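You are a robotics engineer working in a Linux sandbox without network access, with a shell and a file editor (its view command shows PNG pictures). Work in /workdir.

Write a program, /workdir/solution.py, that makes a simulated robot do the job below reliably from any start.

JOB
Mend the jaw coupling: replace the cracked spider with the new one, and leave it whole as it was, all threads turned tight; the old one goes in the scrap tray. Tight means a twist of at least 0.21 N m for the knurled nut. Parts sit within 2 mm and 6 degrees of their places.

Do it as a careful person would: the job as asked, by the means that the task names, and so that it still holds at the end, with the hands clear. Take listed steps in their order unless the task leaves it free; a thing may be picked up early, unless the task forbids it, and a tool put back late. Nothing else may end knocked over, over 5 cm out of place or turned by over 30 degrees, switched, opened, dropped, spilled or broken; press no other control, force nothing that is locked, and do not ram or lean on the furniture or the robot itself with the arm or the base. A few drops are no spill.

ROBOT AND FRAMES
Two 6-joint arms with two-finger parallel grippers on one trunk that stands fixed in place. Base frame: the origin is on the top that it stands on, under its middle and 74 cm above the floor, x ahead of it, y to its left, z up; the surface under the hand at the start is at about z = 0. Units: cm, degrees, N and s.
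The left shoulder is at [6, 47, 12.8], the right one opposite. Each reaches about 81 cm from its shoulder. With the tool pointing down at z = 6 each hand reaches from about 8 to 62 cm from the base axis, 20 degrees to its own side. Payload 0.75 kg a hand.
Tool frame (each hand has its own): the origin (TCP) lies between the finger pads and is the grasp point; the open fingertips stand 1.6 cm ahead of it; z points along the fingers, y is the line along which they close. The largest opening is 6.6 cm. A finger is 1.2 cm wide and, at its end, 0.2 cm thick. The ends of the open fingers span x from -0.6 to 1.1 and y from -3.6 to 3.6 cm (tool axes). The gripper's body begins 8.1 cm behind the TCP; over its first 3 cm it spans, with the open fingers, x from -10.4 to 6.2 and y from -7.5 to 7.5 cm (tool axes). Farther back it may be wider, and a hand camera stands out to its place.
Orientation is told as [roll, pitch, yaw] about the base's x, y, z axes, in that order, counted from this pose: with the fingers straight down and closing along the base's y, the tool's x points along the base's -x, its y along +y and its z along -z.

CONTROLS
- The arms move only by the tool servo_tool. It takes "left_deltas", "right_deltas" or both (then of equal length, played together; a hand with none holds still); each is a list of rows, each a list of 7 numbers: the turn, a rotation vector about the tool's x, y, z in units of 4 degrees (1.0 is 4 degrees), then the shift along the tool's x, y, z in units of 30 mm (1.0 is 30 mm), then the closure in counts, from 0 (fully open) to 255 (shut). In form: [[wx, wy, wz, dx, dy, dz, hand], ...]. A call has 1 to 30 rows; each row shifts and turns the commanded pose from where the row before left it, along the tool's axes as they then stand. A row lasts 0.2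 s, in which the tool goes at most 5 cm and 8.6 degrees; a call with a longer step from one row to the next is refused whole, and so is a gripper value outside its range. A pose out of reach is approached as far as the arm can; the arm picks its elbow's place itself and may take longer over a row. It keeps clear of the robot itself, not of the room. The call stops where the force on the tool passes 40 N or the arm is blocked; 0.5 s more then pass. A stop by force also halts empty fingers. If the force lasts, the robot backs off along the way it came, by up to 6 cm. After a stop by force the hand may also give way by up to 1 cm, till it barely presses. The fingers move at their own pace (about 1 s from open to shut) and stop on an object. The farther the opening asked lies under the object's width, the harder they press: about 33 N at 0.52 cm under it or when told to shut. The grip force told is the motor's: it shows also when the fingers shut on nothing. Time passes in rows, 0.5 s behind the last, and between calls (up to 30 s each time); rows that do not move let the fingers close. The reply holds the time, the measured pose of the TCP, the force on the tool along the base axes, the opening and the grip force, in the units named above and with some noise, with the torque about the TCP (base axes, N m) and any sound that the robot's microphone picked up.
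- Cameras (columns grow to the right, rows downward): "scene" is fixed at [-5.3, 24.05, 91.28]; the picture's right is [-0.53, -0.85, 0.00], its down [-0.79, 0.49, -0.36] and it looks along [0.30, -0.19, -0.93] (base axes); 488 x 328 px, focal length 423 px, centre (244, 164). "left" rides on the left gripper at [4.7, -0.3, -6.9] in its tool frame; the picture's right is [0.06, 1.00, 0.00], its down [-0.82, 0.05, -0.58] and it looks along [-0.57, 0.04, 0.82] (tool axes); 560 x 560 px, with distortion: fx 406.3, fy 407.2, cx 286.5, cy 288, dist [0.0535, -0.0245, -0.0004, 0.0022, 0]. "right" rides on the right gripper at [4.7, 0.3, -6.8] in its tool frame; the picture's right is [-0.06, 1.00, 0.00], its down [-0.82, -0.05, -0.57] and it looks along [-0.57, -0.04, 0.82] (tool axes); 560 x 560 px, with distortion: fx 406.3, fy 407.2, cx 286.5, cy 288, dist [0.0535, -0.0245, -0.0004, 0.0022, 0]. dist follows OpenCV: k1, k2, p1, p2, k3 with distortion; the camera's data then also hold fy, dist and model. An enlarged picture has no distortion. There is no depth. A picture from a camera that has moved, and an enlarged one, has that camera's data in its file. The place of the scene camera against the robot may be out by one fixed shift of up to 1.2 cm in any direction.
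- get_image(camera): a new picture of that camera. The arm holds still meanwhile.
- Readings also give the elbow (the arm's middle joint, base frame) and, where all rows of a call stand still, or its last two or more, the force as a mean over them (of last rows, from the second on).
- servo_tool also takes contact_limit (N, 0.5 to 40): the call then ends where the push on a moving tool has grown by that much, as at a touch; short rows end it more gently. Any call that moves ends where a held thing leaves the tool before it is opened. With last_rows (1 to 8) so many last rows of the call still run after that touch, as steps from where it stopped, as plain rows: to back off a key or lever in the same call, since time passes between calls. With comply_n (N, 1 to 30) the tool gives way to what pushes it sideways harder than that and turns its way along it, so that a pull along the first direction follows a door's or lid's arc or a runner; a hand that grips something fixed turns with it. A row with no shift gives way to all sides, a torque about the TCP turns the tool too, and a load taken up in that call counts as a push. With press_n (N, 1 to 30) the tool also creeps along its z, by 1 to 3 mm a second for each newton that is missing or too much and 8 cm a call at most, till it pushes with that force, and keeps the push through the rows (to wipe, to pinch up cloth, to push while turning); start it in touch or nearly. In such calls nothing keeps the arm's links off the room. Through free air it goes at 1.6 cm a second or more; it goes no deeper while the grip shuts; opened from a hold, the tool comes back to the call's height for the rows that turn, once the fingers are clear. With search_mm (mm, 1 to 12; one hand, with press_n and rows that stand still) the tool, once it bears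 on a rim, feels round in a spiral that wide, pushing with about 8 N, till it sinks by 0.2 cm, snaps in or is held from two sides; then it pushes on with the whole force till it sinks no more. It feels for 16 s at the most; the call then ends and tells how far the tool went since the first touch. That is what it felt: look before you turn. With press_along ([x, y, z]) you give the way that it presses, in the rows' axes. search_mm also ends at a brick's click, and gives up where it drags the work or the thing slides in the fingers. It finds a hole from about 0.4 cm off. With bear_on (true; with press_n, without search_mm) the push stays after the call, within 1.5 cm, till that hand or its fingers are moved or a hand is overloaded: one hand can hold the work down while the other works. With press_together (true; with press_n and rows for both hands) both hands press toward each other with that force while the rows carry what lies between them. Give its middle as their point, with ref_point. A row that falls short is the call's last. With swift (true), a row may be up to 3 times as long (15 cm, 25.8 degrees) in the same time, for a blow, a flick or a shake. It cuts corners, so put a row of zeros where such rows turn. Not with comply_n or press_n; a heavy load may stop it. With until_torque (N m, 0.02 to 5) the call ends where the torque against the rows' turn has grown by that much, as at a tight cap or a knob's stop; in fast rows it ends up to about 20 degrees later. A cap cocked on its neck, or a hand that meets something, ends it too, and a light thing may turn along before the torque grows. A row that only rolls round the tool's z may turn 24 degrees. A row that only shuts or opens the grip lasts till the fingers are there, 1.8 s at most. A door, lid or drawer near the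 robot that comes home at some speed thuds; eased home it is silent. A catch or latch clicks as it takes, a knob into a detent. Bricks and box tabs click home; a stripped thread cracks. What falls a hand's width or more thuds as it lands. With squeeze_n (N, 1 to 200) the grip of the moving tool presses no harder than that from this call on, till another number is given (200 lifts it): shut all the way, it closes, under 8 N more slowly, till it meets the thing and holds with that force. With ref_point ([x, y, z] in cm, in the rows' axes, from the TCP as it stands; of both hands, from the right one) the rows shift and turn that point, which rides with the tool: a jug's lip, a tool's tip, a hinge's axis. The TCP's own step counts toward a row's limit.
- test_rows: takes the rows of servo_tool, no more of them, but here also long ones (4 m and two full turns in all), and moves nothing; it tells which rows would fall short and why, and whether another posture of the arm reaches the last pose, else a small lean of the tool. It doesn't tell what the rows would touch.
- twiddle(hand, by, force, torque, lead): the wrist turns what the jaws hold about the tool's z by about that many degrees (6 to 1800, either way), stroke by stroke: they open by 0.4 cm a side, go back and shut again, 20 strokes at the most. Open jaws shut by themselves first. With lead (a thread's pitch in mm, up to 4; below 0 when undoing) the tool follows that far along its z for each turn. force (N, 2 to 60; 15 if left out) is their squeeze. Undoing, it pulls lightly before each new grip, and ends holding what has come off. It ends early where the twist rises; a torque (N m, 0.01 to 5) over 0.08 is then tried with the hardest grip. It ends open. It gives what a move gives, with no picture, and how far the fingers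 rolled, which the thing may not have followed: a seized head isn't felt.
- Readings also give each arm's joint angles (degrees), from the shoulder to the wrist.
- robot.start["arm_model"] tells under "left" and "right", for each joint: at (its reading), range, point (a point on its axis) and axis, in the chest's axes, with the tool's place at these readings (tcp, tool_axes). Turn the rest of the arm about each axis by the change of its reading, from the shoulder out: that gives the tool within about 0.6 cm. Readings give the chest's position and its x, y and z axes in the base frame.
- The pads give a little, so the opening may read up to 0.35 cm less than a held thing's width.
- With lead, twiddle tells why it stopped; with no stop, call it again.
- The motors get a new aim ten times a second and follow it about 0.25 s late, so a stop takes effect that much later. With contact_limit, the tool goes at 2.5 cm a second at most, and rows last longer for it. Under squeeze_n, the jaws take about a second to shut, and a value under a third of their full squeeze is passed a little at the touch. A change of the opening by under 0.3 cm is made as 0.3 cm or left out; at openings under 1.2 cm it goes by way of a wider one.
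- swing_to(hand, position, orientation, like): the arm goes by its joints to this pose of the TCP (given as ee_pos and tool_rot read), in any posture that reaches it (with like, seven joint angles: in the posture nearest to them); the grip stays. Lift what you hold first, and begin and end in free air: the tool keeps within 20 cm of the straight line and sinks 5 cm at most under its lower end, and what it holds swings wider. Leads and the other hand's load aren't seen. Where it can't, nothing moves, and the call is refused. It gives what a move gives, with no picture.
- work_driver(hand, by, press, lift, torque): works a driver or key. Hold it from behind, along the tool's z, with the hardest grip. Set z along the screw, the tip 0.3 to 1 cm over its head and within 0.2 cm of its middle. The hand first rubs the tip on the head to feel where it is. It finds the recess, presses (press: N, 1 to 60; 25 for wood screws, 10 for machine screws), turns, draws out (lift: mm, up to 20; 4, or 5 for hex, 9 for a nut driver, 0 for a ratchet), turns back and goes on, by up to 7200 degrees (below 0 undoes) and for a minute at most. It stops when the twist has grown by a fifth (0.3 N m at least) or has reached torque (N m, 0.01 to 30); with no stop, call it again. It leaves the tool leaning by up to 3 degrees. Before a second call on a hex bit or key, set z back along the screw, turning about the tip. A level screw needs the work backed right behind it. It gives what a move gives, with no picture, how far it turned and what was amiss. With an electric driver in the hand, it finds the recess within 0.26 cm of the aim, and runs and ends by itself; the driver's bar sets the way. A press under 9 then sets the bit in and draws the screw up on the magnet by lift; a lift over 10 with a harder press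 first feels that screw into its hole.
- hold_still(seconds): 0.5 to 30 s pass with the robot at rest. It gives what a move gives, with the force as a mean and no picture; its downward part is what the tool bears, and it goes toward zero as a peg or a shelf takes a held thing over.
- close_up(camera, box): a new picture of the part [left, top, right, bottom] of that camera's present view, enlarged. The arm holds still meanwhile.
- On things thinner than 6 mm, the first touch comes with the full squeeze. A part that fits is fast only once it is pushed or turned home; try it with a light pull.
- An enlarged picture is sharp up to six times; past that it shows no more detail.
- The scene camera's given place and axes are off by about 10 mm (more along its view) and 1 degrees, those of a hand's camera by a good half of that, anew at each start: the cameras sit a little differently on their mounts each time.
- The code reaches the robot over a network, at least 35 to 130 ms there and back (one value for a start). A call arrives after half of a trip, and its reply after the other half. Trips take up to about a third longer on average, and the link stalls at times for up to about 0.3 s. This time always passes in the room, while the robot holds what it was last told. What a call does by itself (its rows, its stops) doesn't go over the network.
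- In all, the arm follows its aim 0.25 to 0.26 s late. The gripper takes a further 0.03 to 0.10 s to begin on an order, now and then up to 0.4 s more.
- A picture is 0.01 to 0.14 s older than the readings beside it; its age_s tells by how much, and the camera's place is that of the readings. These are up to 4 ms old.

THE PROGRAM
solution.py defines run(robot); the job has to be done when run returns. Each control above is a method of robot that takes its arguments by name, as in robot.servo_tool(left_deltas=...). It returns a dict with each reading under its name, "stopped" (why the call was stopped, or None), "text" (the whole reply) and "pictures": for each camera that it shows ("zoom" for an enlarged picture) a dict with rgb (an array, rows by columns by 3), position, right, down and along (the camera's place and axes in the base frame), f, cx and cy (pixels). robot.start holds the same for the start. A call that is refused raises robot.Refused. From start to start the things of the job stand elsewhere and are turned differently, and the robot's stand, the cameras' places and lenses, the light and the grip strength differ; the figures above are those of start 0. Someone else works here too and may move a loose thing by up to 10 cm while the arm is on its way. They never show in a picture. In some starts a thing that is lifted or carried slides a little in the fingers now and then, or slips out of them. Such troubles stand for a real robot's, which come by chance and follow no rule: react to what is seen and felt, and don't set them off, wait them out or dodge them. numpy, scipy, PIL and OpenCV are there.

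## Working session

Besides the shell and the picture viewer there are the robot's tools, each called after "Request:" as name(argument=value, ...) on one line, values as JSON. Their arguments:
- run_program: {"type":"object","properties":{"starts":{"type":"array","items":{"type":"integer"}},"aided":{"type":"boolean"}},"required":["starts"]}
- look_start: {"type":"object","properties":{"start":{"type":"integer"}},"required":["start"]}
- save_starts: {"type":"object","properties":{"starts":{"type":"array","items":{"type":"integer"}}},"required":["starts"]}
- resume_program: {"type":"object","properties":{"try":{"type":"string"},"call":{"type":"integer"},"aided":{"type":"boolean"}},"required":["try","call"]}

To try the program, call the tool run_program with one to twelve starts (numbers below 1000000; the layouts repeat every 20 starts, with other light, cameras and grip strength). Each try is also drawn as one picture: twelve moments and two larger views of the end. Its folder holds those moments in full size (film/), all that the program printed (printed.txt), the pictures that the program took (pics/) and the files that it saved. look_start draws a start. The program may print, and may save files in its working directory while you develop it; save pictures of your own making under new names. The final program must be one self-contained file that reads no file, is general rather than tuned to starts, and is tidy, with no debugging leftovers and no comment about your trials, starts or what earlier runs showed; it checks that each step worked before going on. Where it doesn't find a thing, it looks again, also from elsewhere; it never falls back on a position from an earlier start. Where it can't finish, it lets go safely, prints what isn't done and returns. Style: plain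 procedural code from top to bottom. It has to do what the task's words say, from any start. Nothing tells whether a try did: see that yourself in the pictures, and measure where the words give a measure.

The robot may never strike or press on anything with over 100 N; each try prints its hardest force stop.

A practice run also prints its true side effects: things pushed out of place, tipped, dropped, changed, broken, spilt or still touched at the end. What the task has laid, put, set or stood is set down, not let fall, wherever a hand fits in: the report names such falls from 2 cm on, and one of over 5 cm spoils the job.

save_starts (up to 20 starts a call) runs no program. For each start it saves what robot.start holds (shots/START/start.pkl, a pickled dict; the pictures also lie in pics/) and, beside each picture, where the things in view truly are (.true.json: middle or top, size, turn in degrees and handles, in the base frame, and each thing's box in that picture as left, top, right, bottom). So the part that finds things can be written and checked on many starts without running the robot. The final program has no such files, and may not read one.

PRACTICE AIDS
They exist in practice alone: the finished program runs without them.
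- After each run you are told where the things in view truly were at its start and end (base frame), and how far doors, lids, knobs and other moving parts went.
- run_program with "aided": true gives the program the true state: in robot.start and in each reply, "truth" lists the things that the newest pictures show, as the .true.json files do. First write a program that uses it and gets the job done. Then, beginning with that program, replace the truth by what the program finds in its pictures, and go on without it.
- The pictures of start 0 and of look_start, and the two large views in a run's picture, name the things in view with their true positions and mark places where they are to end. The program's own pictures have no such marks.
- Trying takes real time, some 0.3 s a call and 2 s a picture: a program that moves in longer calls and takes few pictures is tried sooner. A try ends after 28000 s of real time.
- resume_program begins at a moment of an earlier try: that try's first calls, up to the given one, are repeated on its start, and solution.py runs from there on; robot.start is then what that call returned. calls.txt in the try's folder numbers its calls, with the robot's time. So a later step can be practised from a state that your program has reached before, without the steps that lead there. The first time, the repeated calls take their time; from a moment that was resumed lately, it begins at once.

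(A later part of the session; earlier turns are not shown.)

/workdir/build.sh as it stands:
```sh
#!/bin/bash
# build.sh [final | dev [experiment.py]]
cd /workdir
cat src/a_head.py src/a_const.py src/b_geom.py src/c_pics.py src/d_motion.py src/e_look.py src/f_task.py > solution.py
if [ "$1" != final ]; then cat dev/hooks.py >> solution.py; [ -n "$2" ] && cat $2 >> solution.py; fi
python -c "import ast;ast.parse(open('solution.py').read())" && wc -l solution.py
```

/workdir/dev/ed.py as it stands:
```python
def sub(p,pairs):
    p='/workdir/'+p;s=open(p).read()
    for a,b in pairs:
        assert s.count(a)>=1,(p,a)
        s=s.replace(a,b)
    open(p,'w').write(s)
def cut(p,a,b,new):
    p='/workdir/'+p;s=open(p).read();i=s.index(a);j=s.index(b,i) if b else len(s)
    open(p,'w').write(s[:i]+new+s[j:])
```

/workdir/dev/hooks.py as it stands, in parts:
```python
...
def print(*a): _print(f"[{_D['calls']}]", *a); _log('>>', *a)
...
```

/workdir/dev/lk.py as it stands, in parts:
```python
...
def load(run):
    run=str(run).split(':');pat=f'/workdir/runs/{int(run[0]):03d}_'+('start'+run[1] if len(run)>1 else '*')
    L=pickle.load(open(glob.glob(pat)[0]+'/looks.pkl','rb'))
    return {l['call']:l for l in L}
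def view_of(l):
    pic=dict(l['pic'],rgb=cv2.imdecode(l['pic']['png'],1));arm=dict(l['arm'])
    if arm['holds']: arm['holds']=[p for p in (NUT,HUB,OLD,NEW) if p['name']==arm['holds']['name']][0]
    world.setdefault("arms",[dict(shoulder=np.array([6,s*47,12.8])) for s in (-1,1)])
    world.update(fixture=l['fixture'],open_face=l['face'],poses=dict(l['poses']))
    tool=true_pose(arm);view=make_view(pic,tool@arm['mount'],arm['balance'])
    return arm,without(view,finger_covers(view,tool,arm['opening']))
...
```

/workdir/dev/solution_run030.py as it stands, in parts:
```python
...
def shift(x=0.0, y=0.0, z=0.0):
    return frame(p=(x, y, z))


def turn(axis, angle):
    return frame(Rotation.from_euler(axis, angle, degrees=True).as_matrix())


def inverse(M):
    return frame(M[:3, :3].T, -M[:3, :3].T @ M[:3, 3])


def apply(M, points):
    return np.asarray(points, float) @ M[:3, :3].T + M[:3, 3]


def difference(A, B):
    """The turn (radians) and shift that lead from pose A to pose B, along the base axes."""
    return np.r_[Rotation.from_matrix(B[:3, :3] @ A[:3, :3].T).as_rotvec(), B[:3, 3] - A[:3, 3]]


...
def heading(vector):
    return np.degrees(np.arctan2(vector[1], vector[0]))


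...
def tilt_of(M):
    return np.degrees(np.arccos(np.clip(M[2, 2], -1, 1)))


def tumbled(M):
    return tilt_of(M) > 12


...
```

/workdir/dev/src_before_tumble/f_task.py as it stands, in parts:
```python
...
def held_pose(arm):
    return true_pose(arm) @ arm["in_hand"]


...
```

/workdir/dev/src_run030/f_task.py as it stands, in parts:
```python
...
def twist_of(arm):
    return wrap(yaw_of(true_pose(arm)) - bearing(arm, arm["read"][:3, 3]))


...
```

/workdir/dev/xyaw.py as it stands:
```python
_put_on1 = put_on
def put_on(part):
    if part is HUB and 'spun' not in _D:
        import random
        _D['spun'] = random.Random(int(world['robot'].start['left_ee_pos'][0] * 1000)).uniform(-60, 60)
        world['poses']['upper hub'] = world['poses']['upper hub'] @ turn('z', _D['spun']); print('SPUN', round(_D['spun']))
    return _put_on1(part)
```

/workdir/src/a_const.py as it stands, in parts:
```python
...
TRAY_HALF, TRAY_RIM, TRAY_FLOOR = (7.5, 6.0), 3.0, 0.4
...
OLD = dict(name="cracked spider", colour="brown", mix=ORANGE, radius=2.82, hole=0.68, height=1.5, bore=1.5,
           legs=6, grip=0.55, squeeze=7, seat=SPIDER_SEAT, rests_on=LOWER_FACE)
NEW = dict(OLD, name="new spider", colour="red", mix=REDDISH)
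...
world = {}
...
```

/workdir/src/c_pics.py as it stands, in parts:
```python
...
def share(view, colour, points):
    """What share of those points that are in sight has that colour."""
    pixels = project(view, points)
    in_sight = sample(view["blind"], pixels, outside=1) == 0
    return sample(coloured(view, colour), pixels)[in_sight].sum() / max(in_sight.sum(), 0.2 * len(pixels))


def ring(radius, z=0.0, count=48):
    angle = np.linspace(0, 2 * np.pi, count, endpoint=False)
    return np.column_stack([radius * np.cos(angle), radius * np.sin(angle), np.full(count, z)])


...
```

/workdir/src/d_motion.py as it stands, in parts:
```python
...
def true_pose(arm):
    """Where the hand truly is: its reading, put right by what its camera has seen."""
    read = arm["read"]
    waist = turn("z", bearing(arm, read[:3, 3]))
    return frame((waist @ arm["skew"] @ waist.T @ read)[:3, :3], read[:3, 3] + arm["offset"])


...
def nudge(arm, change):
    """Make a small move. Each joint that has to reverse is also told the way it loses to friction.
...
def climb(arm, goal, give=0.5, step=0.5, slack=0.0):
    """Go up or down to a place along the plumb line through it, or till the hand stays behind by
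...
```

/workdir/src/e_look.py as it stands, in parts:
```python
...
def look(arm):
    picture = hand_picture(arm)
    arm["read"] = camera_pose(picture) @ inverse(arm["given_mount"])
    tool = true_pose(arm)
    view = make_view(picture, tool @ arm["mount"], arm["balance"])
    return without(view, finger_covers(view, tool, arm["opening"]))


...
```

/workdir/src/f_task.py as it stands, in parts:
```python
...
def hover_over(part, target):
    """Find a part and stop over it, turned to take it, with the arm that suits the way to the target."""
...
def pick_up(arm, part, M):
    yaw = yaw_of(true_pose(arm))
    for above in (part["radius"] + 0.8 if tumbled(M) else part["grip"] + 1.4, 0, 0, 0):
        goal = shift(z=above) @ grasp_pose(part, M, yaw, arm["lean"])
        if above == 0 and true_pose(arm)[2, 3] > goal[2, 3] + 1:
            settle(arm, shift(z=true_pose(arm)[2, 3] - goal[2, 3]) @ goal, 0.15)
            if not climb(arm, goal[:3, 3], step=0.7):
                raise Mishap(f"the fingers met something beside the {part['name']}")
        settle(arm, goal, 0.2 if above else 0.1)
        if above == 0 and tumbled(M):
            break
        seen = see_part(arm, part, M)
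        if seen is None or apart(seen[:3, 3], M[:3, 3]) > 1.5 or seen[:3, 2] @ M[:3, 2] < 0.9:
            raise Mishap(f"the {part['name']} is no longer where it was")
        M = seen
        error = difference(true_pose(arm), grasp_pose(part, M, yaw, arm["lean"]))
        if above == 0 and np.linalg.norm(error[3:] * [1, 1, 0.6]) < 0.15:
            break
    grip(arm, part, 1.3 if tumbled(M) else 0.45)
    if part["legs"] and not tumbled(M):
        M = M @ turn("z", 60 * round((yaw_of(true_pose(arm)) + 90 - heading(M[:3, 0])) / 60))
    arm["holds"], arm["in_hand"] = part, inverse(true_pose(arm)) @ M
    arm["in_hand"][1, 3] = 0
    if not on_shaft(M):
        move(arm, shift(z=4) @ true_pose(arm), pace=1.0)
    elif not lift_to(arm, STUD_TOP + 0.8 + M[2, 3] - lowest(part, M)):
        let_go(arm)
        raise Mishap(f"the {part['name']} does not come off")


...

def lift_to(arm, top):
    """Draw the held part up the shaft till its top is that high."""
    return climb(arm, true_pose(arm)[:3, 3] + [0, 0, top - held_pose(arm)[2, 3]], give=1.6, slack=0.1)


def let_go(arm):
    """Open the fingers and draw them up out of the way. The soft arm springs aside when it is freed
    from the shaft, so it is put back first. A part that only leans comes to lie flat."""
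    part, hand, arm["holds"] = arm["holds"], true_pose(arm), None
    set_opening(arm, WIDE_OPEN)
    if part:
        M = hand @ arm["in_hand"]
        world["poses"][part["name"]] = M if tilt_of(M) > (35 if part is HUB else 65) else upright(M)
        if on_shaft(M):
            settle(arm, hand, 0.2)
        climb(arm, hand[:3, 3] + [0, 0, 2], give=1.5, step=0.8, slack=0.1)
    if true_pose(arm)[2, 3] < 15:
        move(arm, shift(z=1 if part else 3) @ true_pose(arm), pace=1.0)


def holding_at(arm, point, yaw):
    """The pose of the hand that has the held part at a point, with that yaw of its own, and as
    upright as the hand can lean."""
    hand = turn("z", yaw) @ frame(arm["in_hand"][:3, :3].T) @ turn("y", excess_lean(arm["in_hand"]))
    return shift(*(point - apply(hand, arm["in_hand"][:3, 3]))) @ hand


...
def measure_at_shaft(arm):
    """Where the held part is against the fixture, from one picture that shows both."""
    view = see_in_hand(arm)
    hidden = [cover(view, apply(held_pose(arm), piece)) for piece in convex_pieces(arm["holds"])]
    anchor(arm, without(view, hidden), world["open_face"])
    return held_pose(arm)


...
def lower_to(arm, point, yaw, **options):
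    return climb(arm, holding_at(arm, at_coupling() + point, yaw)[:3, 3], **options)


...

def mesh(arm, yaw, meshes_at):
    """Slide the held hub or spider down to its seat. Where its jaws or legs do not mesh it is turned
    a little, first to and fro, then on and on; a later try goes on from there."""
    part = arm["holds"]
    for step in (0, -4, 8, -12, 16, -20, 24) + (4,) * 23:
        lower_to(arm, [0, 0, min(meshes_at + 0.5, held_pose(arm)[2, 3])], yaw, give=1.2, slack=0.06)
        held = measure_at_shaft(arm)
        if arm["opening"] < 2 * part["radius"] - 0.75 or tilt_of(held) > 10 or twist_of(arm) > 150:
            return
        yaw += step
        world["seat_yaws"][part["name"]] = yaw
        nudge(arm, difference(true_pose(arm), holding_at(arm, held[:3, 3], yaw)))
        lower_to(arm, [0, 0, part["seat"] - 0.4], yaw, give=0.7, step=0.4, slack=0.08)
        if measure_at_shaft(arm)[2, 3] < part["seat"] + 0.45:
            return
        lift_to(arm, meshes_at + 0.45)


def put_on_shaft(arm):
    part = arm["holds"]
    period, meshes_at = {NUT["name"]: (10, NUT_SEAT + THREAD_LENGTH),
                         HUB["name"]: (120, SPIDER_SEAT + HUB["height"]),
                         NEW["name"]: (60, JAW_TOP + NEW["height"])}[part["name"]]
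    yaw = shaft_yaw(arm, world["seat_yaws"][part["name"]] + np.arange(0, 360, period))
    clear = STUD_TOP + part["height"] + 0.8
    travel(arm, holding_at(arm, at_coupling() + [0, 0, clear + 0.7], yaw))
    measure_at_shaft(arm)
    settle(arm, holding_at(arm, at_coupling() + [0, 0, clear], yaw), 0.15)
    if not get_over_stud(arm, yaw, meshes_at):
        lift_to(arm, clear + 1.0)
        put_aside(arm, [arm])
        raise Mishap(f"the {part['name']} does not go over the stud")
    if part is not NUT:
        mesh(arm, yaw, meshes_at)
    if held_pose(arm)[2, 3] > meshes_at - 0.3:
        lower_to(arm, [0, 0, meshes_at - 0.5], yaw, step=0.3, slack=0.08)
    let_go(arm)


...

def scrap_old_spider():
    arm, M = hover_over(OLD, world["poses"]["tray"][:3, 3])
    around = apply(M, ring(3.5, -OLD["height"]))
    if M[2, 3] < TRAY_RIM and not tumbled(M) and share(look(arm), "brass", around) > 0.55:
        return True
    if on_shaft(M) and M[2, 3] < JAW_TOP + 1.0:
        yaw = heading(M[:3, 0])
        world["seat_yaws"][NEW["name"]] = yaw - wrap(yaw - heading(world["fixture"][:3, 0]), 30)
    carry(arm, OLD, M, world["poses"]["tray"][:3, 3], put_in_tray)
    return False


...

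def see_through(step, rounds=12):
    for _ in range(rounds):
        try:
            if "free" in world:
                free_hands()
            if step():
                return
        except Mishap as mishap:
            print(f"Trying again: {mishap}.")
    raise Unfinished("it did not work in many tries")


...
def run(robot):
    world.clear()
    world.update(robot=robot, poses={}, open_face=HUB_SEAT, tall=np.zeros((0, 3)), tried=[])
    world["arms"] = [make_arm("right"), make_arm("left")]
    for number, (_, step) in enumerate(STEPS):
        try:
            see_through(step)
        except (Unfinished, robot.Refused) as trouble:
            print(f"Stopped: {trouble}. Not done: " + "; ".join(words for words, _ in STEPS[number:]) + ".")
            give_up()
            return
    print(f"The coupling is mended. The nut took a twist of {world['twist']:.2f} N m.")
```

Request:
run_program(starts=[96,97,98,99,100,101,102,103,104,105], aided=true)

```text
start 96: the program ran to its end; ended at 920 s after 872 calls; force stops 0; side effects: none; picture: runs/034_start96/film.png
truly, at the start (base frame, cm): new spider middle [20.0, -16.0, 0.8], turned 148.0 degrees; upper coupling hub middle [29.0, -5.0, 9.4], turned -90.0 degrees; knurled nut middle [29.0, -5.0, 11.7], turned -90.0 degrees; cracked spider middle [29.0, -5.0, 8.2], turned -90.0 degrees; scrap top [14.4, 16.5, 0.4], turned -66.0 degrees; scrap tray middle [14.4, 16.5, 1.5], turned -66.0 degrees; leaflet middle [57.0, -1.5, 13.3], turned -84.0 degrees
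truly, at the end (base frame, cm): upper coupling hub middle [29.0, -5.0, 9.4], turned -91.0 degrees; knurled nut middle [29.0, -5.0, 11.7], turned 158.0 degrees; cracked spider middle [14.4, 15.9, 1.2], turned -163.0 degrees; scrap top [14.6, 15.9, 0.4], turned -66.0 degrees; scrap tray middle [14.6, 15.9, 1.5], turned -66.0 degrees
[338] SPUN 37
[718] Trying again: the upper hub slipped out of the fingers.
[872] The coupling is mended. The nut took a twist of 0.41 N m.

start 97: the program ran to its end; ended at 1426 s after 1549 calls; force stops 7, the hardest at 44 N; side effects: none; picture: runs/034_start97/film.png
truly, at the start (base frame, cm): new spider middle [18.0, -16.2, 0.8], turned -77.0 degrees; upper coupling hub middle [29.0, 0.0, 9.4], turned -90.0 degrees; knurled nut middle [29.0, 0.0, 11.7], turned -90.0 degrees; cracked spider middle [29.0, 0.0, 8.2], turned -90.0 degrees; scrap top [18.8, 15.6, 0.4], turned -69.0 degrees; scrap tray middle [18.8, 15.6, 1.5], turned -69.0 degrees; leaflet middle [52.6, 0.0, 13.3], turned -106.0 degrees
truly, at the end (base frame, cm): new spider middle [29.0, 0.1, 8.2], turned -91.0 degrees; upper coupling hub middle [29.0, 0.0, 9.4], turned 28.0 degrees; knurled nut middle [29.0, 0.0, 11.7], turned 105.0 degrees; cracked spider middle [19.1, 16.2, 1.2], turned 0.0 degrees; scrap top [18.9, 15.1, 0.4], turned -69.0 degrees; scrap tray middle [18.9, 15.1, 1.5], turned -69.0 degrees
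[155] Trying again: the nut slipped out of the fingers.
[405] SPUN 15
[1549] The coupling is mended. The nut took a twist of 0.35 N m.

start 98: the program ran to its end; ended at 925 s after 868 calls; force stops 0; side effects: none; picture: runs/034_start98/film.png
truly, at the start (base frame, cm): new spider middle [34.1, -17.7, 0.8], turned -138.0 degrees; upper coupling hub middle [34.0, 0.0, 9.4], turned -90.0 degrees; knurled nut middle [34.0, 0.0, 11.7], turned -90.0 degrees; cracked spider middle [34.0, 0.0, 8.2], turned -90.0 degrees; scrap top [21.4, 17.7, 0.4], turned -81.0 degrees; scrap tray middle [21.4, 17.7, 1.5], turned -81.0 degrees; leaflet middle [58.9, -2.0, 13.3], turned -91.0 degrees
truly, at the end (base frame, cm): new spider middle [34.0, 0.0, 8.2], turned -148.0 degrees; upper coupling hub middle [34.0, 0.0, 9.4], turned -85.0 degrees; knurled nut middle [34.0, 0.0, 11.7], turned 155.0 degrees; cracked spider middle [20.3, 18.5, 1.2], turned -81.0 degrees; scrap top [21.6, 18.1, 0.4], turned -82.0 degrees; scrap tray middle [21.6, 18.1, 1.5], turned -82.0 degrees
[145] Trying again: the nut slipped out of the fingers.
[357] Trying again: the new spider slipped out of the fingers.
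[424] SPUN 50
[868] The coupling is mended. The nut took a twist of 0.42 N m.

start 99: the program ran to its end; ended at 915 s after 833 calls; force stops 1, the hardest at 40 N; side effects: none; picture: runs/034_start99/film.png
truly, at the start (base frame, cm): new spider middle [29.4, -22.2, 0.8], turned -67.0 degrees; upper coupling hub middle [29.0, 5.0, 9.4], turned -90.0 degrees; knurled nut middle [29.0, 5.0, 11.7], turned -90.0 degrees; cracked spider middle [29.0, 5.0, 8.2], turned -90.0 degrees; scrap top [24.7, 26.6, 0.4], turned -93.0 degrees; scrap tray middle [24.7, 26.6, 1.5], turned -93.0 degrees; leaflet middle [51.7, 11.0, 13.3], turned -102.0 degrees
truly, at the end (base frame, cm): upper coupling hub middle [29.0, 5.0, 9.4], turned 32.0 degrees; knurled nut middle [29.0, 5.0, 11.7], turned 122.0 degrees; cracked spider middle [24.7, 26.9, 1.2], turned 0.0 degrees; scrap top [24.7, 26.9, 0.4], turned -93.0 degrees; scrap tray middle [24.7, 26.9, 1.5], turned -93.0 degrees; leaflet middle [51.7, 11.0, 13.3], turned -102.0 degrees
[140] Trying again: the nut slipped out of the fingers.
[390] SPUN -53
[833] The coupling is mended. The nut took a twist of 0.38 N m.

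start 100: the program ran to its end; ended at 820 s after 717 calls; force stops 0; side effects: none; picture: runs/034_start100/film.png
truly, at the start (base frame, cm): new spider middle [21.5, -6.6, 0.8], turned 156.0 degrees; upper coupling hub middle [29.0, 5.0, 9.4], turned -90.0 degrees; knurled nut middle [29.0, 5.0, 11.7], turned -90.0 degrees; cracked spider middle [29.0, 5.0, 8.2], turned -90.0 degrees; scrap top [25.7, 23.2, 0.4], turned -53.0 degrees; scrap tray middle [25.7, 23.2, 1.5], turned -53.0 degrees; leaflet middle [53.0, 9.4, 13.3], turned -103.0 degrees
truly, at the end (base frame, cm): new spider middle [29.0, 5.0, 8.2], turned -152.0 degrees; upper coupling hub middle [29.0, 5.0, 9.4], turned -93.0 degrees; knurled nut middle [29.0, 5.0, 11.7], turned 126.0 degrees; cracked spider middle [25.0, 23.5, 1.2], turned -29.0 degrees; scrap top [25.6, 23.5, 0.4], turned -53.0 degrees; scrap tray middle [25.6, 23.5, 1.5], turned -53.0 degrees
[145] Trying again: the nut slipped out of the fingers.
[407] SPUN 27
[717] The coupling is mended. The nut took a twist of 0.41 N m.

start 101: the program ran to its end; ended at 1211 s after 1064 calls; force stops 2, the hardest at 46 N; side effects: none; picture: runs/034_start101/film.png
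truly, at the start (base frame, cm): new spider middle [19.8, -20.6, 0.8], turned 111.0 degrees; upper coupling hub middle [34.0, -5.0, 9.4], turned -90.0 degrees; knurled nut middle [34.0, -5.0, 11.7], turned -90.0 degrees; cracked spider middle [34.0, -5.0, 8.2], turned -90.0 degrees; scrap top [30.7, 17.1, 0.4], turned -59.0 degrees; scrap tray middle [30.7, 17.1, 1.5], turned -59.0 degrees; leaflet middle [57.0, -5.9, 13.3], turned -108.0 degrees
truly, at the end (base frame, cm): upper coupling hub middle [34.0, -5.0, 9.4], turned 26.0 degrees; knurled nut middle [34.0, -5.0, 11.7], turned 134.0 degrees; cracked spider middle [30.2, 17.5, 1.2], turned 150.0 degrees; scrap top [30.9, 16.7, 0.4], turned -59.0 degrees; scrap tray middle [30.9, 16.7, 1.5], turned -59.0 degrees
[208] Trying again: the upper hub slipped out of the fingers.
[337] Trying again: the new spider is no longer where it was.
[402] SPUN -36
[421] Trying again: the upper hub slipped out of the fingers.
[478] Trying again: the upper hub slipped out of the fingers.
[547] Trying again: the upper hub slipped out of the fingers.
[892] Trying again: the upper hub slipped out of the fingers.
[1064] The coupling is mended. The nut took a twist of 0.37 N m.

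start 102: the program ran to its end; ended at 1221 s after 1134 calls; force stops 1, the hardest at 40 N; side effects: none; picture: runs/034_start102/film.png
truly, at the start (base frame, cm): new spider middle [25.8, -16.7, 0.8], turned -57.0 degrees; upper coupling hub middle [34.0, -5.0, 9.4], turned -90.0 degrees; knurled nut middle [34.0, -5.0, 11.7], turned -90.0 degrees; cracked spider middle [34.0, -5.0, 8.2], turned -90.0 degrees; scrap top [41.2, 16.7, 0.4], turned -94.0 degrees; scrap tray middle [41.2, 16.7, 1.5], turned -94.0 degrees; leaflet middle [59.6, -16.1, 13.3], turned -104.0 degrees
truly, at the end (base frame, cm): upper coupling hub middle [34.0, -5.0, 9.4], turned 30.0 degrees; knurled nut middle [34.0, -5.0, 11.7], turned 155.0 degrees; cracked spider middle [40.9, 16.8, 1.2], turned 61.0 degrees; scrap top [41.2, 16.7, 0.4], turned -94.0 degrees; scrap tray middle [41.2, 16.7, 1.5], turned -94.0 degrees
[401] SPUN 44
[886] Trying again: the upper hub slipped out of the fingers.
[1134] The coupling is mended. The nut took a twist of 0.36 N m.

start 103: the program ran to its end; ended at 927 s after 743 calls; force stops 0; side effects: none; picture: runs/034_start103/film.png
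truly, at the start (base frame, cm): new spider middle [20.4, -11.6, 0.8], turned 135.0 degrees; upper coupling hub middle [29.0, 0.0, 9.4], turned -90.0 degrees; knurled nut middle [29.0, 0.0, 11.7], turned -90.0 degrees; cracked spider middle [29.0, 0.0, 8.2], turned -90.0 degrees; scrap top [29.2, 16.4, 0.4], turned -92.0 degrees; scrap tray middle [29.2, 16.4, 1.5], turned -92.0 degrees; leaflet middle [53.9, 5.5, 13.3], turned -100.0 degrees
truly, at the end (base frame, cm): new spider middle [29.0, 0.0, 8.2], turned 89.0 degrees; upper coupling hub middle [29.0, 0.0, 9.4], turned -91.0 degrees; knurled nut middle [29.0, 0.0, 11.7], turned -9.0 degrees; cracked spider middle [25.6, 19.1, 1.2], turned -31.0 degrees; scrap top [27.8, 18.1, 0.4], turned -100.0 degrees; scrap tray middle [27.8, 18.1, 1.5], turned -100.0 degrees
[262] Trying again: the cracked spider slipped out of the fingers.
[275] Trying again: the fingers met something beside the cracked spider.
[288] Trying again: the fingers met something beside the cracked spider.
[302] Trying again: the fingers met something beside the cracked spider.
[316] Trying again: the fingers met something beside the cracked spider.
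[337] Trying again: the fingers met something beside the cracked spider.
[361] Trying again: the cracked spider slipped out of the fingers.
[439] SPUN 10
[529] Trying again: the nut is no longer where it was.
[743] The coupling is mended. The nut took a twist of 0.34 N m.

start 104: the program ran to its end; ended at 942 s after 824 calls; force stops 2, the hardest at 40 N; side effects: none; picture: runs/034_start104/film.png
truly, at the start (base frame, cm): new spider middle [22.8, -13.6, 0.8], turned 95.0 degrees; upper coupling hub middle [19.0, 0.0, 9.4], turned -90.0 degrees; knurled nut middle [19.0, 0.0, 11.7], turned -90.0 degrees; cracked spider middle [19.0, 0.0, 8.2], turned -90.0 degrees; scrap top [23.3, 24.4, 0.4], turned -62.0 degrees; leaflet middle [47.6, -3.9, 13.3], turned -82.0 degrees; scrap tray middle [23.3, 24.4, 1.5], turned -62.0 degrees
truly, at the end (base frame, cm): new spider middle [19.0, 0.0, 8.2], turned 87.0 degrees; upper coupling hub middle [19.0, 0.0, 9.4], turned 25.0 degrees; knurled nut middle [19.0, 0.0, 11.7], turned 134.0 degrees; cracked spider middle [23.2, 25.1, 1.2], turned 27.0 degrees; scrap top [23.1, 24.8, 0.4], turned -62.0 degrees; scrap tray middle [23.1, 24.8, 1.5], turned -62.0 degrees
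[344] SPUN -40
[824] The coupling is mended. The nut took a twist of 0.40 N m.

start 105: the program ran to its end; ended at 824 s after 741 calls; force stops 0; side effects: none; picture: runs/034_start105/film.png
truly, at the start (base frame, cm): new spider middle [46.4, -29.9, 0.8], turned -101.0 degrees; upper coupling hub middle [34.0, -5.0, 9.4], turned -90.0 degrees; knurled nut middle [34.0, -5.0, 11.7], turned -90.0 degrees; cracked spider middle [34.0, -5.0, 8.2], turned -90.0 degrees; scrap top [25.8, 18.9, 0.4], turned -107.0 degrees; scrap tray middle [25.8, 18.9, 1.5], turned -107.0 degrees; leaflet middle [57.9, 4.9, 13.3], turned -71.0 degrees
truly, at the end (base frame, cm): new spider middle [34.0, -5.1, 8.2], turned -91.0 degrees; upper coupling hub middle [34.0, -5.0, 9.4], turned -89.0 degrees; knurled nut middle [34.0, -5.0, 11.7], turned 178.0 degrees; cracked spider middle [25.4, 18.3, 1.2], turned 25.0 degrees; scrap top [25.4, 18.7, 0.4], turned -107.0 degrees; scrap tray middle [25.4, 18.7, 1.5], turned -107.0 degrees
[391] SPUN 33
[577] Trying again: the nut slipped out of the fingers.
[741] The coupling is mended. The nut took a twist of 0.37 N m.
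```

```bash
cd /workdir; cat > dev/sweep.sh <<'EOF'
awk -F'[][ ]' -v a=$2 -v b=$3 '$2>=a && $2<=b' runs/$1/log.txt | grep "see_in_hand\|!! servo_tool [^N]\|put_on_shaft" | sed 's/^\[\([0-9]*\).* op \([0-9.]*\) .* at \[\(.*\)\] yaw \(.*\) tilt \(.*\) TRUE \[.*, .*, \(.*\)\] \(.*\) \(.*\)/\1 op\2 t\5 z\6 y\7 t\8/; s/^\[\([0-9]*\).*servo_tool \(.\{60\}\).*/\1 STOP/; s/^\[\([0-9]*\).*put_on_shaft.*/\1 NEW/' | awk '{printf "%s; ", $0; if (NR%6==0) print ""}'; echo
EOF
bash dev/sweep.sh 034_start97 405 900; bash dev/sweep.sh 034_start104 344 700; grep "stopped in" runs/034_start104/log.txt | cut -c1-250
```

```text
423 NEW; 426 op5.31 t0.6 z16.8 y-105.0 t1; 435 op5.31 t0.5 z13.3 y-105.0 t0; 439 op5.31 t0.3 z12.1 y-105.0 t1; 448 op5.31 t2.5 z11.0 y-105.0 t3; 454 op5.31 t0.4 z10.6 y-105.0 t0; 
458 op5.25 t1.6 z11.0 y-102.0 t1; 465 op5.25 t0.4 z10.6 y-105.0 t0; 470 op5.25 t0.3 z11.0 y-105.0 t0; 477 op5.25 t0.4 z10.6 y-97.0 t1; 484 op5.25 t0.2 z11.1 y-97.0 t1; 491 op5.25 t0.1 z10.6 y-108.0 t0; 
495 op5.25 t0.0 z11.2 y-108.0 t0; 502 op5.25 t0.5 z10.5 y-93.0 t1; 506 op5.25 t0.1 z11.0 y-92.0 t1; 513 op5.25 t2.0 z10.7 y-112.0 t2; 518 op5.25 t1.9 z11.0 y-111.0 t2; 524 op5.25 t3.7 z10.6 y-88.0 t4; 
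527 op5.25 t3.3 z11.1 y-88.0 t4; 533 op5.25 t1.0 z10.6 y-84.0 t2; 536 op5.25 t0.4 z11.2 y-84.0 t1; 543 op5.25 t0.4 z10.7 y-79.0 t0; 548 op5.25 t1.2 z11.2 y-79.0 t2; 553 op5.25 t0.3 z10.6 y-75.0 t0; 
556 op5.25 t0.5 z11.1 y-75.0 t0; 562 op5.25 t0.2 z10.7 y-72.0 t1; 570 op5.25 t1.1 z11.0 y-72.0 t2; 575 op5.25 t0.4 z10.6 y-68.0 t0; 580 op5.25 t0.7 z11.1 y-67.0 t0; 585 op5.25 t0.5 z11.0 y-64.0 t0; 
587 op5.25 t0.6 z11.1 y-64.0 t0; 592 op5.25 t0.4 z11.0 y-60.0 t1; 594 op5.25 t0.4 z11.0 y-60.0 t1; 601 op5.25 t1.1 z10.6 y-56.0 t0; 605 op5.25 t0.5 z11.0 y-56.0 t0; 611 op5.25 t1.7 z10.7 y-52.0 t1; 
619 op5.25 t3.2 z10.8 y-53.0 t4; 624 op5.25 t0.2 z10.6 y-50.0 t0; 631 op5.25 t0.3 z10.6 y-50.0 t0; 636 op5.25 t0.2 z10.6 y-46.0 t0; 641 op5.25 t1.0 z11.1 y-46.0 t1; 646 op5.25 t0.1 z10.7 y-42.0 t0; 
648 op5.25 t0.1 z11.2 y-42.0 t0; 656 op5.25 t1.4 z10.7 y-38.0 t1; 661 op5.25 t0.6 z11.1 y-39.0 t1; 667 op5.25 t1.0 z10.7 y-35.0 t1; 674 op5.25 t0.8 z11.2 y-36.0 t1; 681 op5.25 t1.7 z10.6 y-32.0 t2; 
684 op5.25 t1.8 z11.1 y-32.0 t2; 691 op5.25 t0.1 z10.4 y-29.0 t0; 703 op5.06 t2.1 z10.6 y-36.0 t2; 708 op5.02 t0.2 z10.4 y-32.0 t0; 713 op5.02 t1.1 z11.2 y-32.0 t1; 718 op5.02 t0.4 z10.5 y-28.0 t1; 
720 op5.02 t0.4 z11.1 y-28.0 t0; 725 op5.02 t0.8 z11.5 y-25.0 t1; 742 op5.01 t2.8 z11.4 y-26.0 t3; 747 op5.01 t2.2 z11.4 y-22.0 t3; 755 op5.02 t4.4 z10.6 y-23.0 t3; 761 op4.94 t3.2 z10.6 y-23.0 t3; 
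767 op4.94 t3.4 z10.6 y-24.0 t3; 772 op4.93 t1.5 z10.6 y-21.0 t1; 779 op4.94 t1.8 z10.6 y-21.0 t1; 785 op4.93 t1.4 z10.6 y-19.0 t0; 793 STOP; 835 NEW; 
837 op5.31 t0.5 z16.2 y-27.0 t1; 841 op5.31 t0.2 z13.4 y-27.0 t1; 845 op5.31 t0.4 z13.4 y-26.0 t1; 852 op5.31 t0.8 z13.0 y-26.0 t0; 856 op5.31 t0.2 z13.4 y-27.0 t1; 864 op5.31 t1.6 z12.0 y-27.0 t2; 
868 op5.31 t3.8 z11.1 y-27.0 t4; 877 op5.31 t0.4 z10.4 y-27.0 t1; 883 op5.25 t0.1 z10.9 y-21.0 t1; 888 op5.25 t3.9 z11.2 y-24.0 t5; 898 op5.25 t4.5 z11.1 y-25.0 t5; 
358 NEW; 361 op5.34 t0.6 z16.3 y-50.0 t1; 370 op5.34 t0.1 z13.3 y-50.0 t0; 376 op5.34 t0.4 z11.8 y-50.0 t0; 379 op5.34 t0.6 z11.0 y-50.0 t0; 385 op5.34 t0.7 z10.6 y-51.0 t0; 
389 op5.34 t0.7 z11.1 y-51.0 t0; 396 op5.34 t0.5 z10.6 y-55.0 t0; 400 op5.34 t0.1 z11.0 y-55.0 t0; 406 op5.34 t0.8 z10.6 y-46.0 t0; 411 op5.34 t0.2 z11.1 y-47.0 t0; 417 op5.31 t0.4 z10.6 y-57.0 t0; 
422 op5.31 t0.6 z11.0 y-58.0 t1; 427 op5.31 t1.3 z10.9 y-42.0 t1; 432 op5.31 t0.8 z11.0 y-42.0 t1; 438 op5.31 t0.3 z10.6 y-61.0 t0; 443 op5.31 t1.1 z11.0 y-62.0 t1; 450 op5.31 t0.5 z10.6 y-38.0 t0; 
456 op5.31 t1.2 z11.0 y-37.0 t1; 463 op5.31 t1.1 z10.4 y-33.0 t1; 468 op5.34 t0.6 z10.9 y-34.0 t0; 475 op5.31 t0.1 z10.4 y-30.0 t0; 482 op5.34 t0.9 z11.1 y-30.0 t1; 491 op5.34 t0.7 z10.4 y-27.0 t0; 
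498 op5.34 t1.0 z11.1 y-28.0 t0; 503 op5.34 t0.5 z11.1 y-24.0 t1; 504 op5.34 t0.5 z11.1 y-24.0 t1; 509 op5.34 t0.5 z11.0 y-20.0 t1; 510 op5.34 t0.6 z11.0 y-20.0 t1; 511 STOP; 
517 op5.34 t0.9 z10.7 y-17.0 t1; 521 op5.34 t0.9 z11.0 y-17.0 t1; 526 op5.34 t1.0 z10.7 y-12.0 t2; 531 op5.34 t1.0 z11.1 y-12.0 t1; 537 op5.34 t1.0 z10.7 y-8.0 t2; 542 op5.34 t1.1 z11.0 y-8.0 t2; 
550 op5.34 t1.1 z10.7 y-4.0 t2; 555 op5.34 t1.5 z11.0 y-4.0 t1; 561 op5.34 t0.9 z10.7 y0.0 t2; 567 op5.34 t1.5 z11.1 y0.0 t2; 573 op5.34 t3.5 z10.8 y5.0 t3; 580 op5.34 t1.9 z11.0 y6.0 t3; 
585 op5.34 t1.5 z11.1 y10.0 t1; 586 op5.34 t1.9 z11.1 y10.0 t1; 587 STOP; 593 op5.34 t1.1 z10.6 y12.0 t0; 597 op5.34 t1.0 z11.1 y12.0 t0; 603 op5.34 t1.1 z10.6 y17.0 t0; 
608 op5.34 t0.3 z11.0 y17.0 t0; 614 op5.34 t0.4 z10.6 y21.0 t0; 620 op5.34 t1.2 z11.1 y22.0 t0; 628 op5.34 t1.9 z10.5 y26.0 t1; 633 op5.34 t2.7 z11.0 y26.0 t0; 641 op5.31 t2.3 z10.3 y33.0 t4; 
647 op5.31 t1.4 z10.3 y34.0 t4; 654 op5.31 t0.5 z9.4 y35.0 t1; 679 NEW; 682 op2.82 t0.9 z15.3 y129.0 t1; 687 op2.82 t0.5 z13.6 y128.0 t1; 691 op2.82 t0.1 z12.4 y129.0 t0; 

[511 563s]   !! servo_tool stopped in row 1 (right hand): the force on the tool passed its limit at 40 N (the readings are from after the stop); the commanded pose is now the measured one ['stops so far: 1, the hardest at 40 N', 'stopped in row 1 (ri
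[587 629s]   !! servo_tool stopped in row 1 (right hand): the force on the tool passed its limit at 40 N (the readings are from after the stop); the commanded pose is now the measured one ['stops so far: 2, the hardest at 40 N', 'stopped in row 1 (ri
[789 898s]  !! servo_tool stopped in row 14 (right hand): the torque grew by the amount asked; the commanded pose is now the measured one ['stops so far: 2, the hardest at 40 N', 'stopped in row 14 (right hand): the torque grew by the amount asked; t
```

```bash
cd /workdir; awk -F'[][ ]' '$2>=255 && $2<=385' runs/034_start103/log.txt | grep -v "settle\|fit_fixture\|CKPT\|hold_still\|let_go $\|pick_up crack" | cut -c1-150 | head -60; python dev/lk.py 34:103 3 300 $(grep "see_part -> cracked" runs/034_start103/log.txt | awk -F'[][ ]' '$2>262 {print $2}' | sed -n '1p;2p;5p' | tr '\n' ' ')
```

```text
[260 319s]  climb -> True n=10 to [29.16  0.62 15.5 ] at [29.42 -0.01 15.73] part [29.43  0.2  15.14] yaw -0.6 tilt 1.7
[260 319s] pick_up -> opening 5.6
[260 319s] put_in_tray left
[261 322s]  !! servo_tool stopped in row 9 (left hand): the held thing left the tool; the commanded pose is now the measured one ['stopped in row 9 (l
[262 324s] >> Trying again: the cracked spider slipped out of the fingers.
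[263 326s] hover_over cracked spider
[265 328s]  match_shape -> [26.87 21.45  2.85] yaw -11.3 tilt 33.1 toward -39 q 0.75 floor 0.0
[265 328s]  see_part -> cracked spider q 0.35/204 [26.87 21.45  2.85] yaw -11.3 tilt 33.1 TRUE [26.3, 20.9, 2.5] -46.0 33
[267 333s]  see_part -> cracked spider q 0.94/103 [26.74 21.46  3.28] yaw -11.2 tilt 33.7 TRUE [26.3, 20.9, 2.5] -46.0 33
[267 333s] hover_over -> left yaw -40 lean -0
[269 336s]  see_part -> cracked spider q 0.96/103 [26.74 21.44  3.24] yaw -11.2 tilt 33.6 TRUE [26.3, 20.9, 2.5] -46.0 33
[275 343s]  climb -> False n=6 to [26.58 21.58  3.61] at [26.67 21.41  4.7 ]
[275 343s] >> Trying again: the fingers met something beside the cracked spider.
[277 345s] hover_over cracked spider
[279 346s]  see_part -> cracked spider q 0.93/103 [26.81 21.39  3.25] yaw -11.0 tilt 33.7 TRUE [26.3, 20.8, 2.5] -45.0 33
[279 346s] hover_over -> left yaw -40 lean -0
[282 351s]  see_part -> cracked spider q 0.96/103 [26.8  21.4   3.24] yaw -11.1 tilt 33.5 TRUE [26.3, 20.8, 2.5] -45.0 33
[288 358s]  climb -> False n=6 to [26.63 21.53  3.62] at [26.71 21.4   4.69]
[288 358s] >> Trying again: the fingers met something beside the cracked spider.
[290 360s] hover_over cracked spider
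[292 361s]  see_part -> cracked spider q 0.95/103 [26.84 21.34  3.31] yaw -10.4 tilt 33.8 TRUE [26.3, 20.8, 2.5] -45.0 33
[292 361s] hover_over -> left yaw -39 lean -0
[295 365s]  see_part -> cracked spider q 0.97/103 [26.84 21.34  3.24] yaw -10.5 tilt 33.6 TRUE [26.3, 20.8, 2.5] -45.0 33
[302 374s]  climb -> False n=6 to [26.67 21.48  3.62] at [26.69 21.45  4.72]
[302 374s] >> Trying again: the fingers met something beside the cracked spider.
[304 376s] hover_over cracked spider
[308 379s]  match_shape -> [27.2  21.19  2.78] yaw -11.0 tilt 33.2 toward -37 q 0.75 floor 0.0
[308 379s]  see_part -> cracked spider q 0.68/204 [27.2  21.19  2.78] yaw -11.0 tilt 33.2 TRUE [26.3, 20.8, 2.5] -45.0 33
[308 379s] hover_over -> left yaw -37 lean 30
[311 386s]  match_shape -> [27.07 21.22  2.83] yaw -10.0 tilt 33.0 toward -37 q 0.73 floor 0.0
[311 386s]  see_part -> cracked spider q 0.56/204 [27.07 21.22  2.83] yaw -10.0 tilt 33.0 TRUE [26.3, 20.8, 2.5] -45.0 33
[316 394s]  climb -> False n=5 to [26.49 21.66  3.17] at [26.57 21.41  4.81]
[316 394s] >> Trying again: the fingers met something beside the cracked spider.
[318 396s] hover_over cracked spider
[322 399s]  match_shape -> [27.16 21.22  2.75] yaw -9.2 tilt 30.9 toward -25 q 0.75 floor 0.0
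[322 399s]  see_part -> cracked spider q 0.79/204 [27.16 21.22  2.75] yaw -9.2 tilt 30.9 TRUE [26.2, 20.8, 2.5] -43.0 31
[325 409s]  see_part -> cracked spider q 0.76/103 [27.01 21.44  3.2 ] yaw -9.7 tilt 30.3 TRUE [26.2, 20.8, 2.5] -43.0 31
[325 409s] hover_over -> left yaw -205 lean -0
[330 416s]  see_part -> cracked spider q 0.84/103 [26.99 21.43  3.23] yaw -9.9 tilt 30.0 TRUE [26.2, 20.8, 2.5] -43.0 31
[337 424s]  climb -> False n=6 to [26.46 21.67  3.58] at [26.41 21.57  4.69]
[337 424s] >> Trying again: the fingers met something beside the cracked spider.
[339 426s] hover_over cracked spider
[341 427s]  see_part -> cracked spider q 0.82/103 [26.99 21.52  3.23] yaw -11.6 tilt 30.1 TRUE [26.2, 20.9, 2.5] -45.0 31
[341 427s] hover_over -> left yaw -205 lean -0
[344 432s]  see_part -> cracked spider q 0.81/103 [26.97 21.54  3.22] yaw -11.7 tilt 30.3 TRUE [26.2, 20.9, 2.5] -45.0 31
[353 441s]  climb -> True n=6 to [26.43 21.75  3.57] at [26.37 21.78  3.33]
[358 451s] pick_up -> opening 5.25
[358 451s] free_spot -> [29. 31.  0.]
[358 451s] set_down [29. 31.  0.]
[361 461s] >> Trying again: the cracked spider slipped out of the fingers.
[363 464s] hover_over cracked spider
[366 469s]  see_part -> cracked spider q 0.99/106 [25.64 19.95  1.99] yaw -122.3 tilt 1.3 TRUE [25.6, 19.1, 1.2] -31.0 0
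[369 473s]  see_part -> cracked spider q 0.77/103 [25.84 20.    1.97] yaw -121.8 tilt 0.3 TRUE [25.6, 19.1, 1.2] -31.0 0
[369 473s] hover_over -> left yaw -92 lean -0
[372 477s]  hover_over new spider
[377 486s]   see_part -> new spider q 1.00/1 [ 20.76 -10.73   1.6 ] yaw -16.3 tilt 0.4 TRUE [20.4, -11.6, 0.8] 135.0 0
[379 488s]   see_part -> new spider q 1.00/1 [ 20.75 -10.74   1.61] yaw -16.3 tilt 0.5 TRUE [20.4, -11.6, 0.8] 135.0 0
[379 488s]  hover_over -> right yaw 74 lean 8
[379 488s]  pick_up new spider
[384 493s]   see_part -> new spider q 1.00/1 [ 20.75 -10.71   1.57] yaw -16.5 tilt 0.5 TRUE [20.4, -11.6, 0.8] 135.0 0
```

View /workdir/pics/t.png

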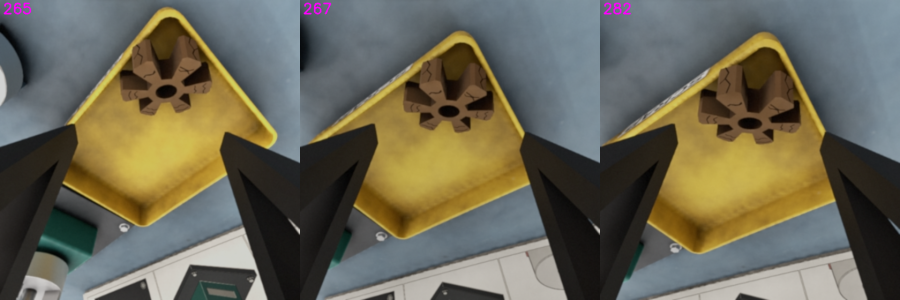

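```bash
cd /workdir; python - <<'EOF'
exec(open('dev/ed.py').read())
cut('src/f_task.py','def mesh(','def put_on_shaft(','''def mesh(arm, yaw, meshes_at):
    """Slide the held hub or spider down to its seat. Where its jaws or legs do not mesh it is turned
    a little, first to and fro, then on and on; a later try goes on from there."""
    part = arm["holds"]
    lower_to(arm, [0, 0, min(meshes_at + 0.35, held_pose(arm)[2, 3])], yaw, give=1.2, slack=0.06)
    held = measure_at_shaft(arm)
    nudge(arm, difference(true_pose(arm), holding_at(arm, held[:3, 3], yaw)))
    lower_to(arm, [0, 0, part["seat"] - 0.4], yaw, give=0.7, step=0.4, slack=0.08)
    for step in (-4, 8, -12, 16, -20, 24) + (4,) * 23:
        held = measure_at_shaft(arm)
        sliding_out = arm["opening"] < 2 * part["radius"] - 0.75 or tilt_of(held) > 10
        if held[2, 3] < part["seat"] + 0.45 or sliding_out or twist_of(arm) > 150:
            return
        if not slide_to(arm, meshes_at + 0.3):
            return
        axis, hand = shift(*held_pose(arm)[:3, 3]), true_pose(arm)
        nudge(arm, difference(hand, axis @ turn("z", step) @ inverse(axis) @ hand))
        world["seat_yaws"][part["name"]] += step
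        slide_to(arm, part["seat"] - 0.4, give=0.9)


''')
cut('src/f_task.py','def lift_to(','def let_go(','''def slide_to(arm, top, give=1.6):
    """Draw the held part along the shaft till its top is that high."""
    return climb(arm, true_pose(arm)[:3, 3] + [0, 0, top - held_pose(arm)[2, 3]], give=give, slack=0.1)


''')
sub('src/f_task.py',[('lift_to(','slide_to('),
('''    if held_pose(arm)[2, 3] > meshes_at - 0.3:
        lower_to(arm, [0, 0, meshes_at - 0.5], yaw, step=0.3, slack=0.08)
''','''    if held_pose(arm)[2, 3] > meshes_at - 0.3:
        lower_to(arm, [0, 0, meshes_at - 0.5], heading(held_pose(arm)[:3, 0]), step=0.3, slack=0.08)
'''),
('''def scrap_old_spider():
    arm, M = hover_over(OLD, world["poses"]["tray"][:3, 3])
    around = apply(M, ring(3.5, -OLD["height"]))
    if M[2, 3] < TRAY_RIM and not tumbled(M) and share(look(arm), "brass", around) > 0.55:
        return True
''','''def scrap_old_spider():
    """It should lie flat in the tray, but may lean there where the fingers cannot get at it."""
    arm, M = hover_over(OLD, world["poses"]["tray"][:3, 3])
    middle = apply(M, [0, 0, -OLD["height"] / 2])
    around = apply(shift(middle[0], middle[1]), ring(3.5, TRAY_FLOOR))
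    settled = not tumbled(M) or len(world["tried"]) >= 3
    if middle[2] < TRAY_RIM and settled and share(look(arm), "brass", around) > 0.55:
        return True
'''),
('''def see_through(step, rounds=12):
''','''def see_through(step, rounds=16):
    world["tried"] = []
'''),
(", tall=np.zeros((0, 3)), tried=[])",", tall=np.zeros((0, 3)))"),
])
EOF
cat > /tmp/a.py <<'EOF'
exec(open('/workdir/dev/lk.py').read().split("if __name__")[0])
L=load('34:103')
for c in (267,279,292,311,325,341,369):
    l=L[c];arm,v=view_of(l);M=l['result'];m=apply(M,[0,0,-.75]);print(c,m.round(1),round(share(v,'brass',apply(shift(m[0],m[1]),ring(3.5,TRAY_FLOOR))),2))
EOF
python /tmp/a.py; ./build.sh dev dev/xyaw.py
```

```text
267 [26.4 21.7  2.7] 0.54
279 [26.5 21.7  2.6] 0.56
292 [26.5 21.6  2.7] 0.48
311 [26.7 21.5  2.2] 0.2
325 [26.7 21.6  2.5] 0.73
341 [26.6 21.7  2.6] 0.71
369 [25.8 20.   1.2] 0.9
1808 solution.py
```

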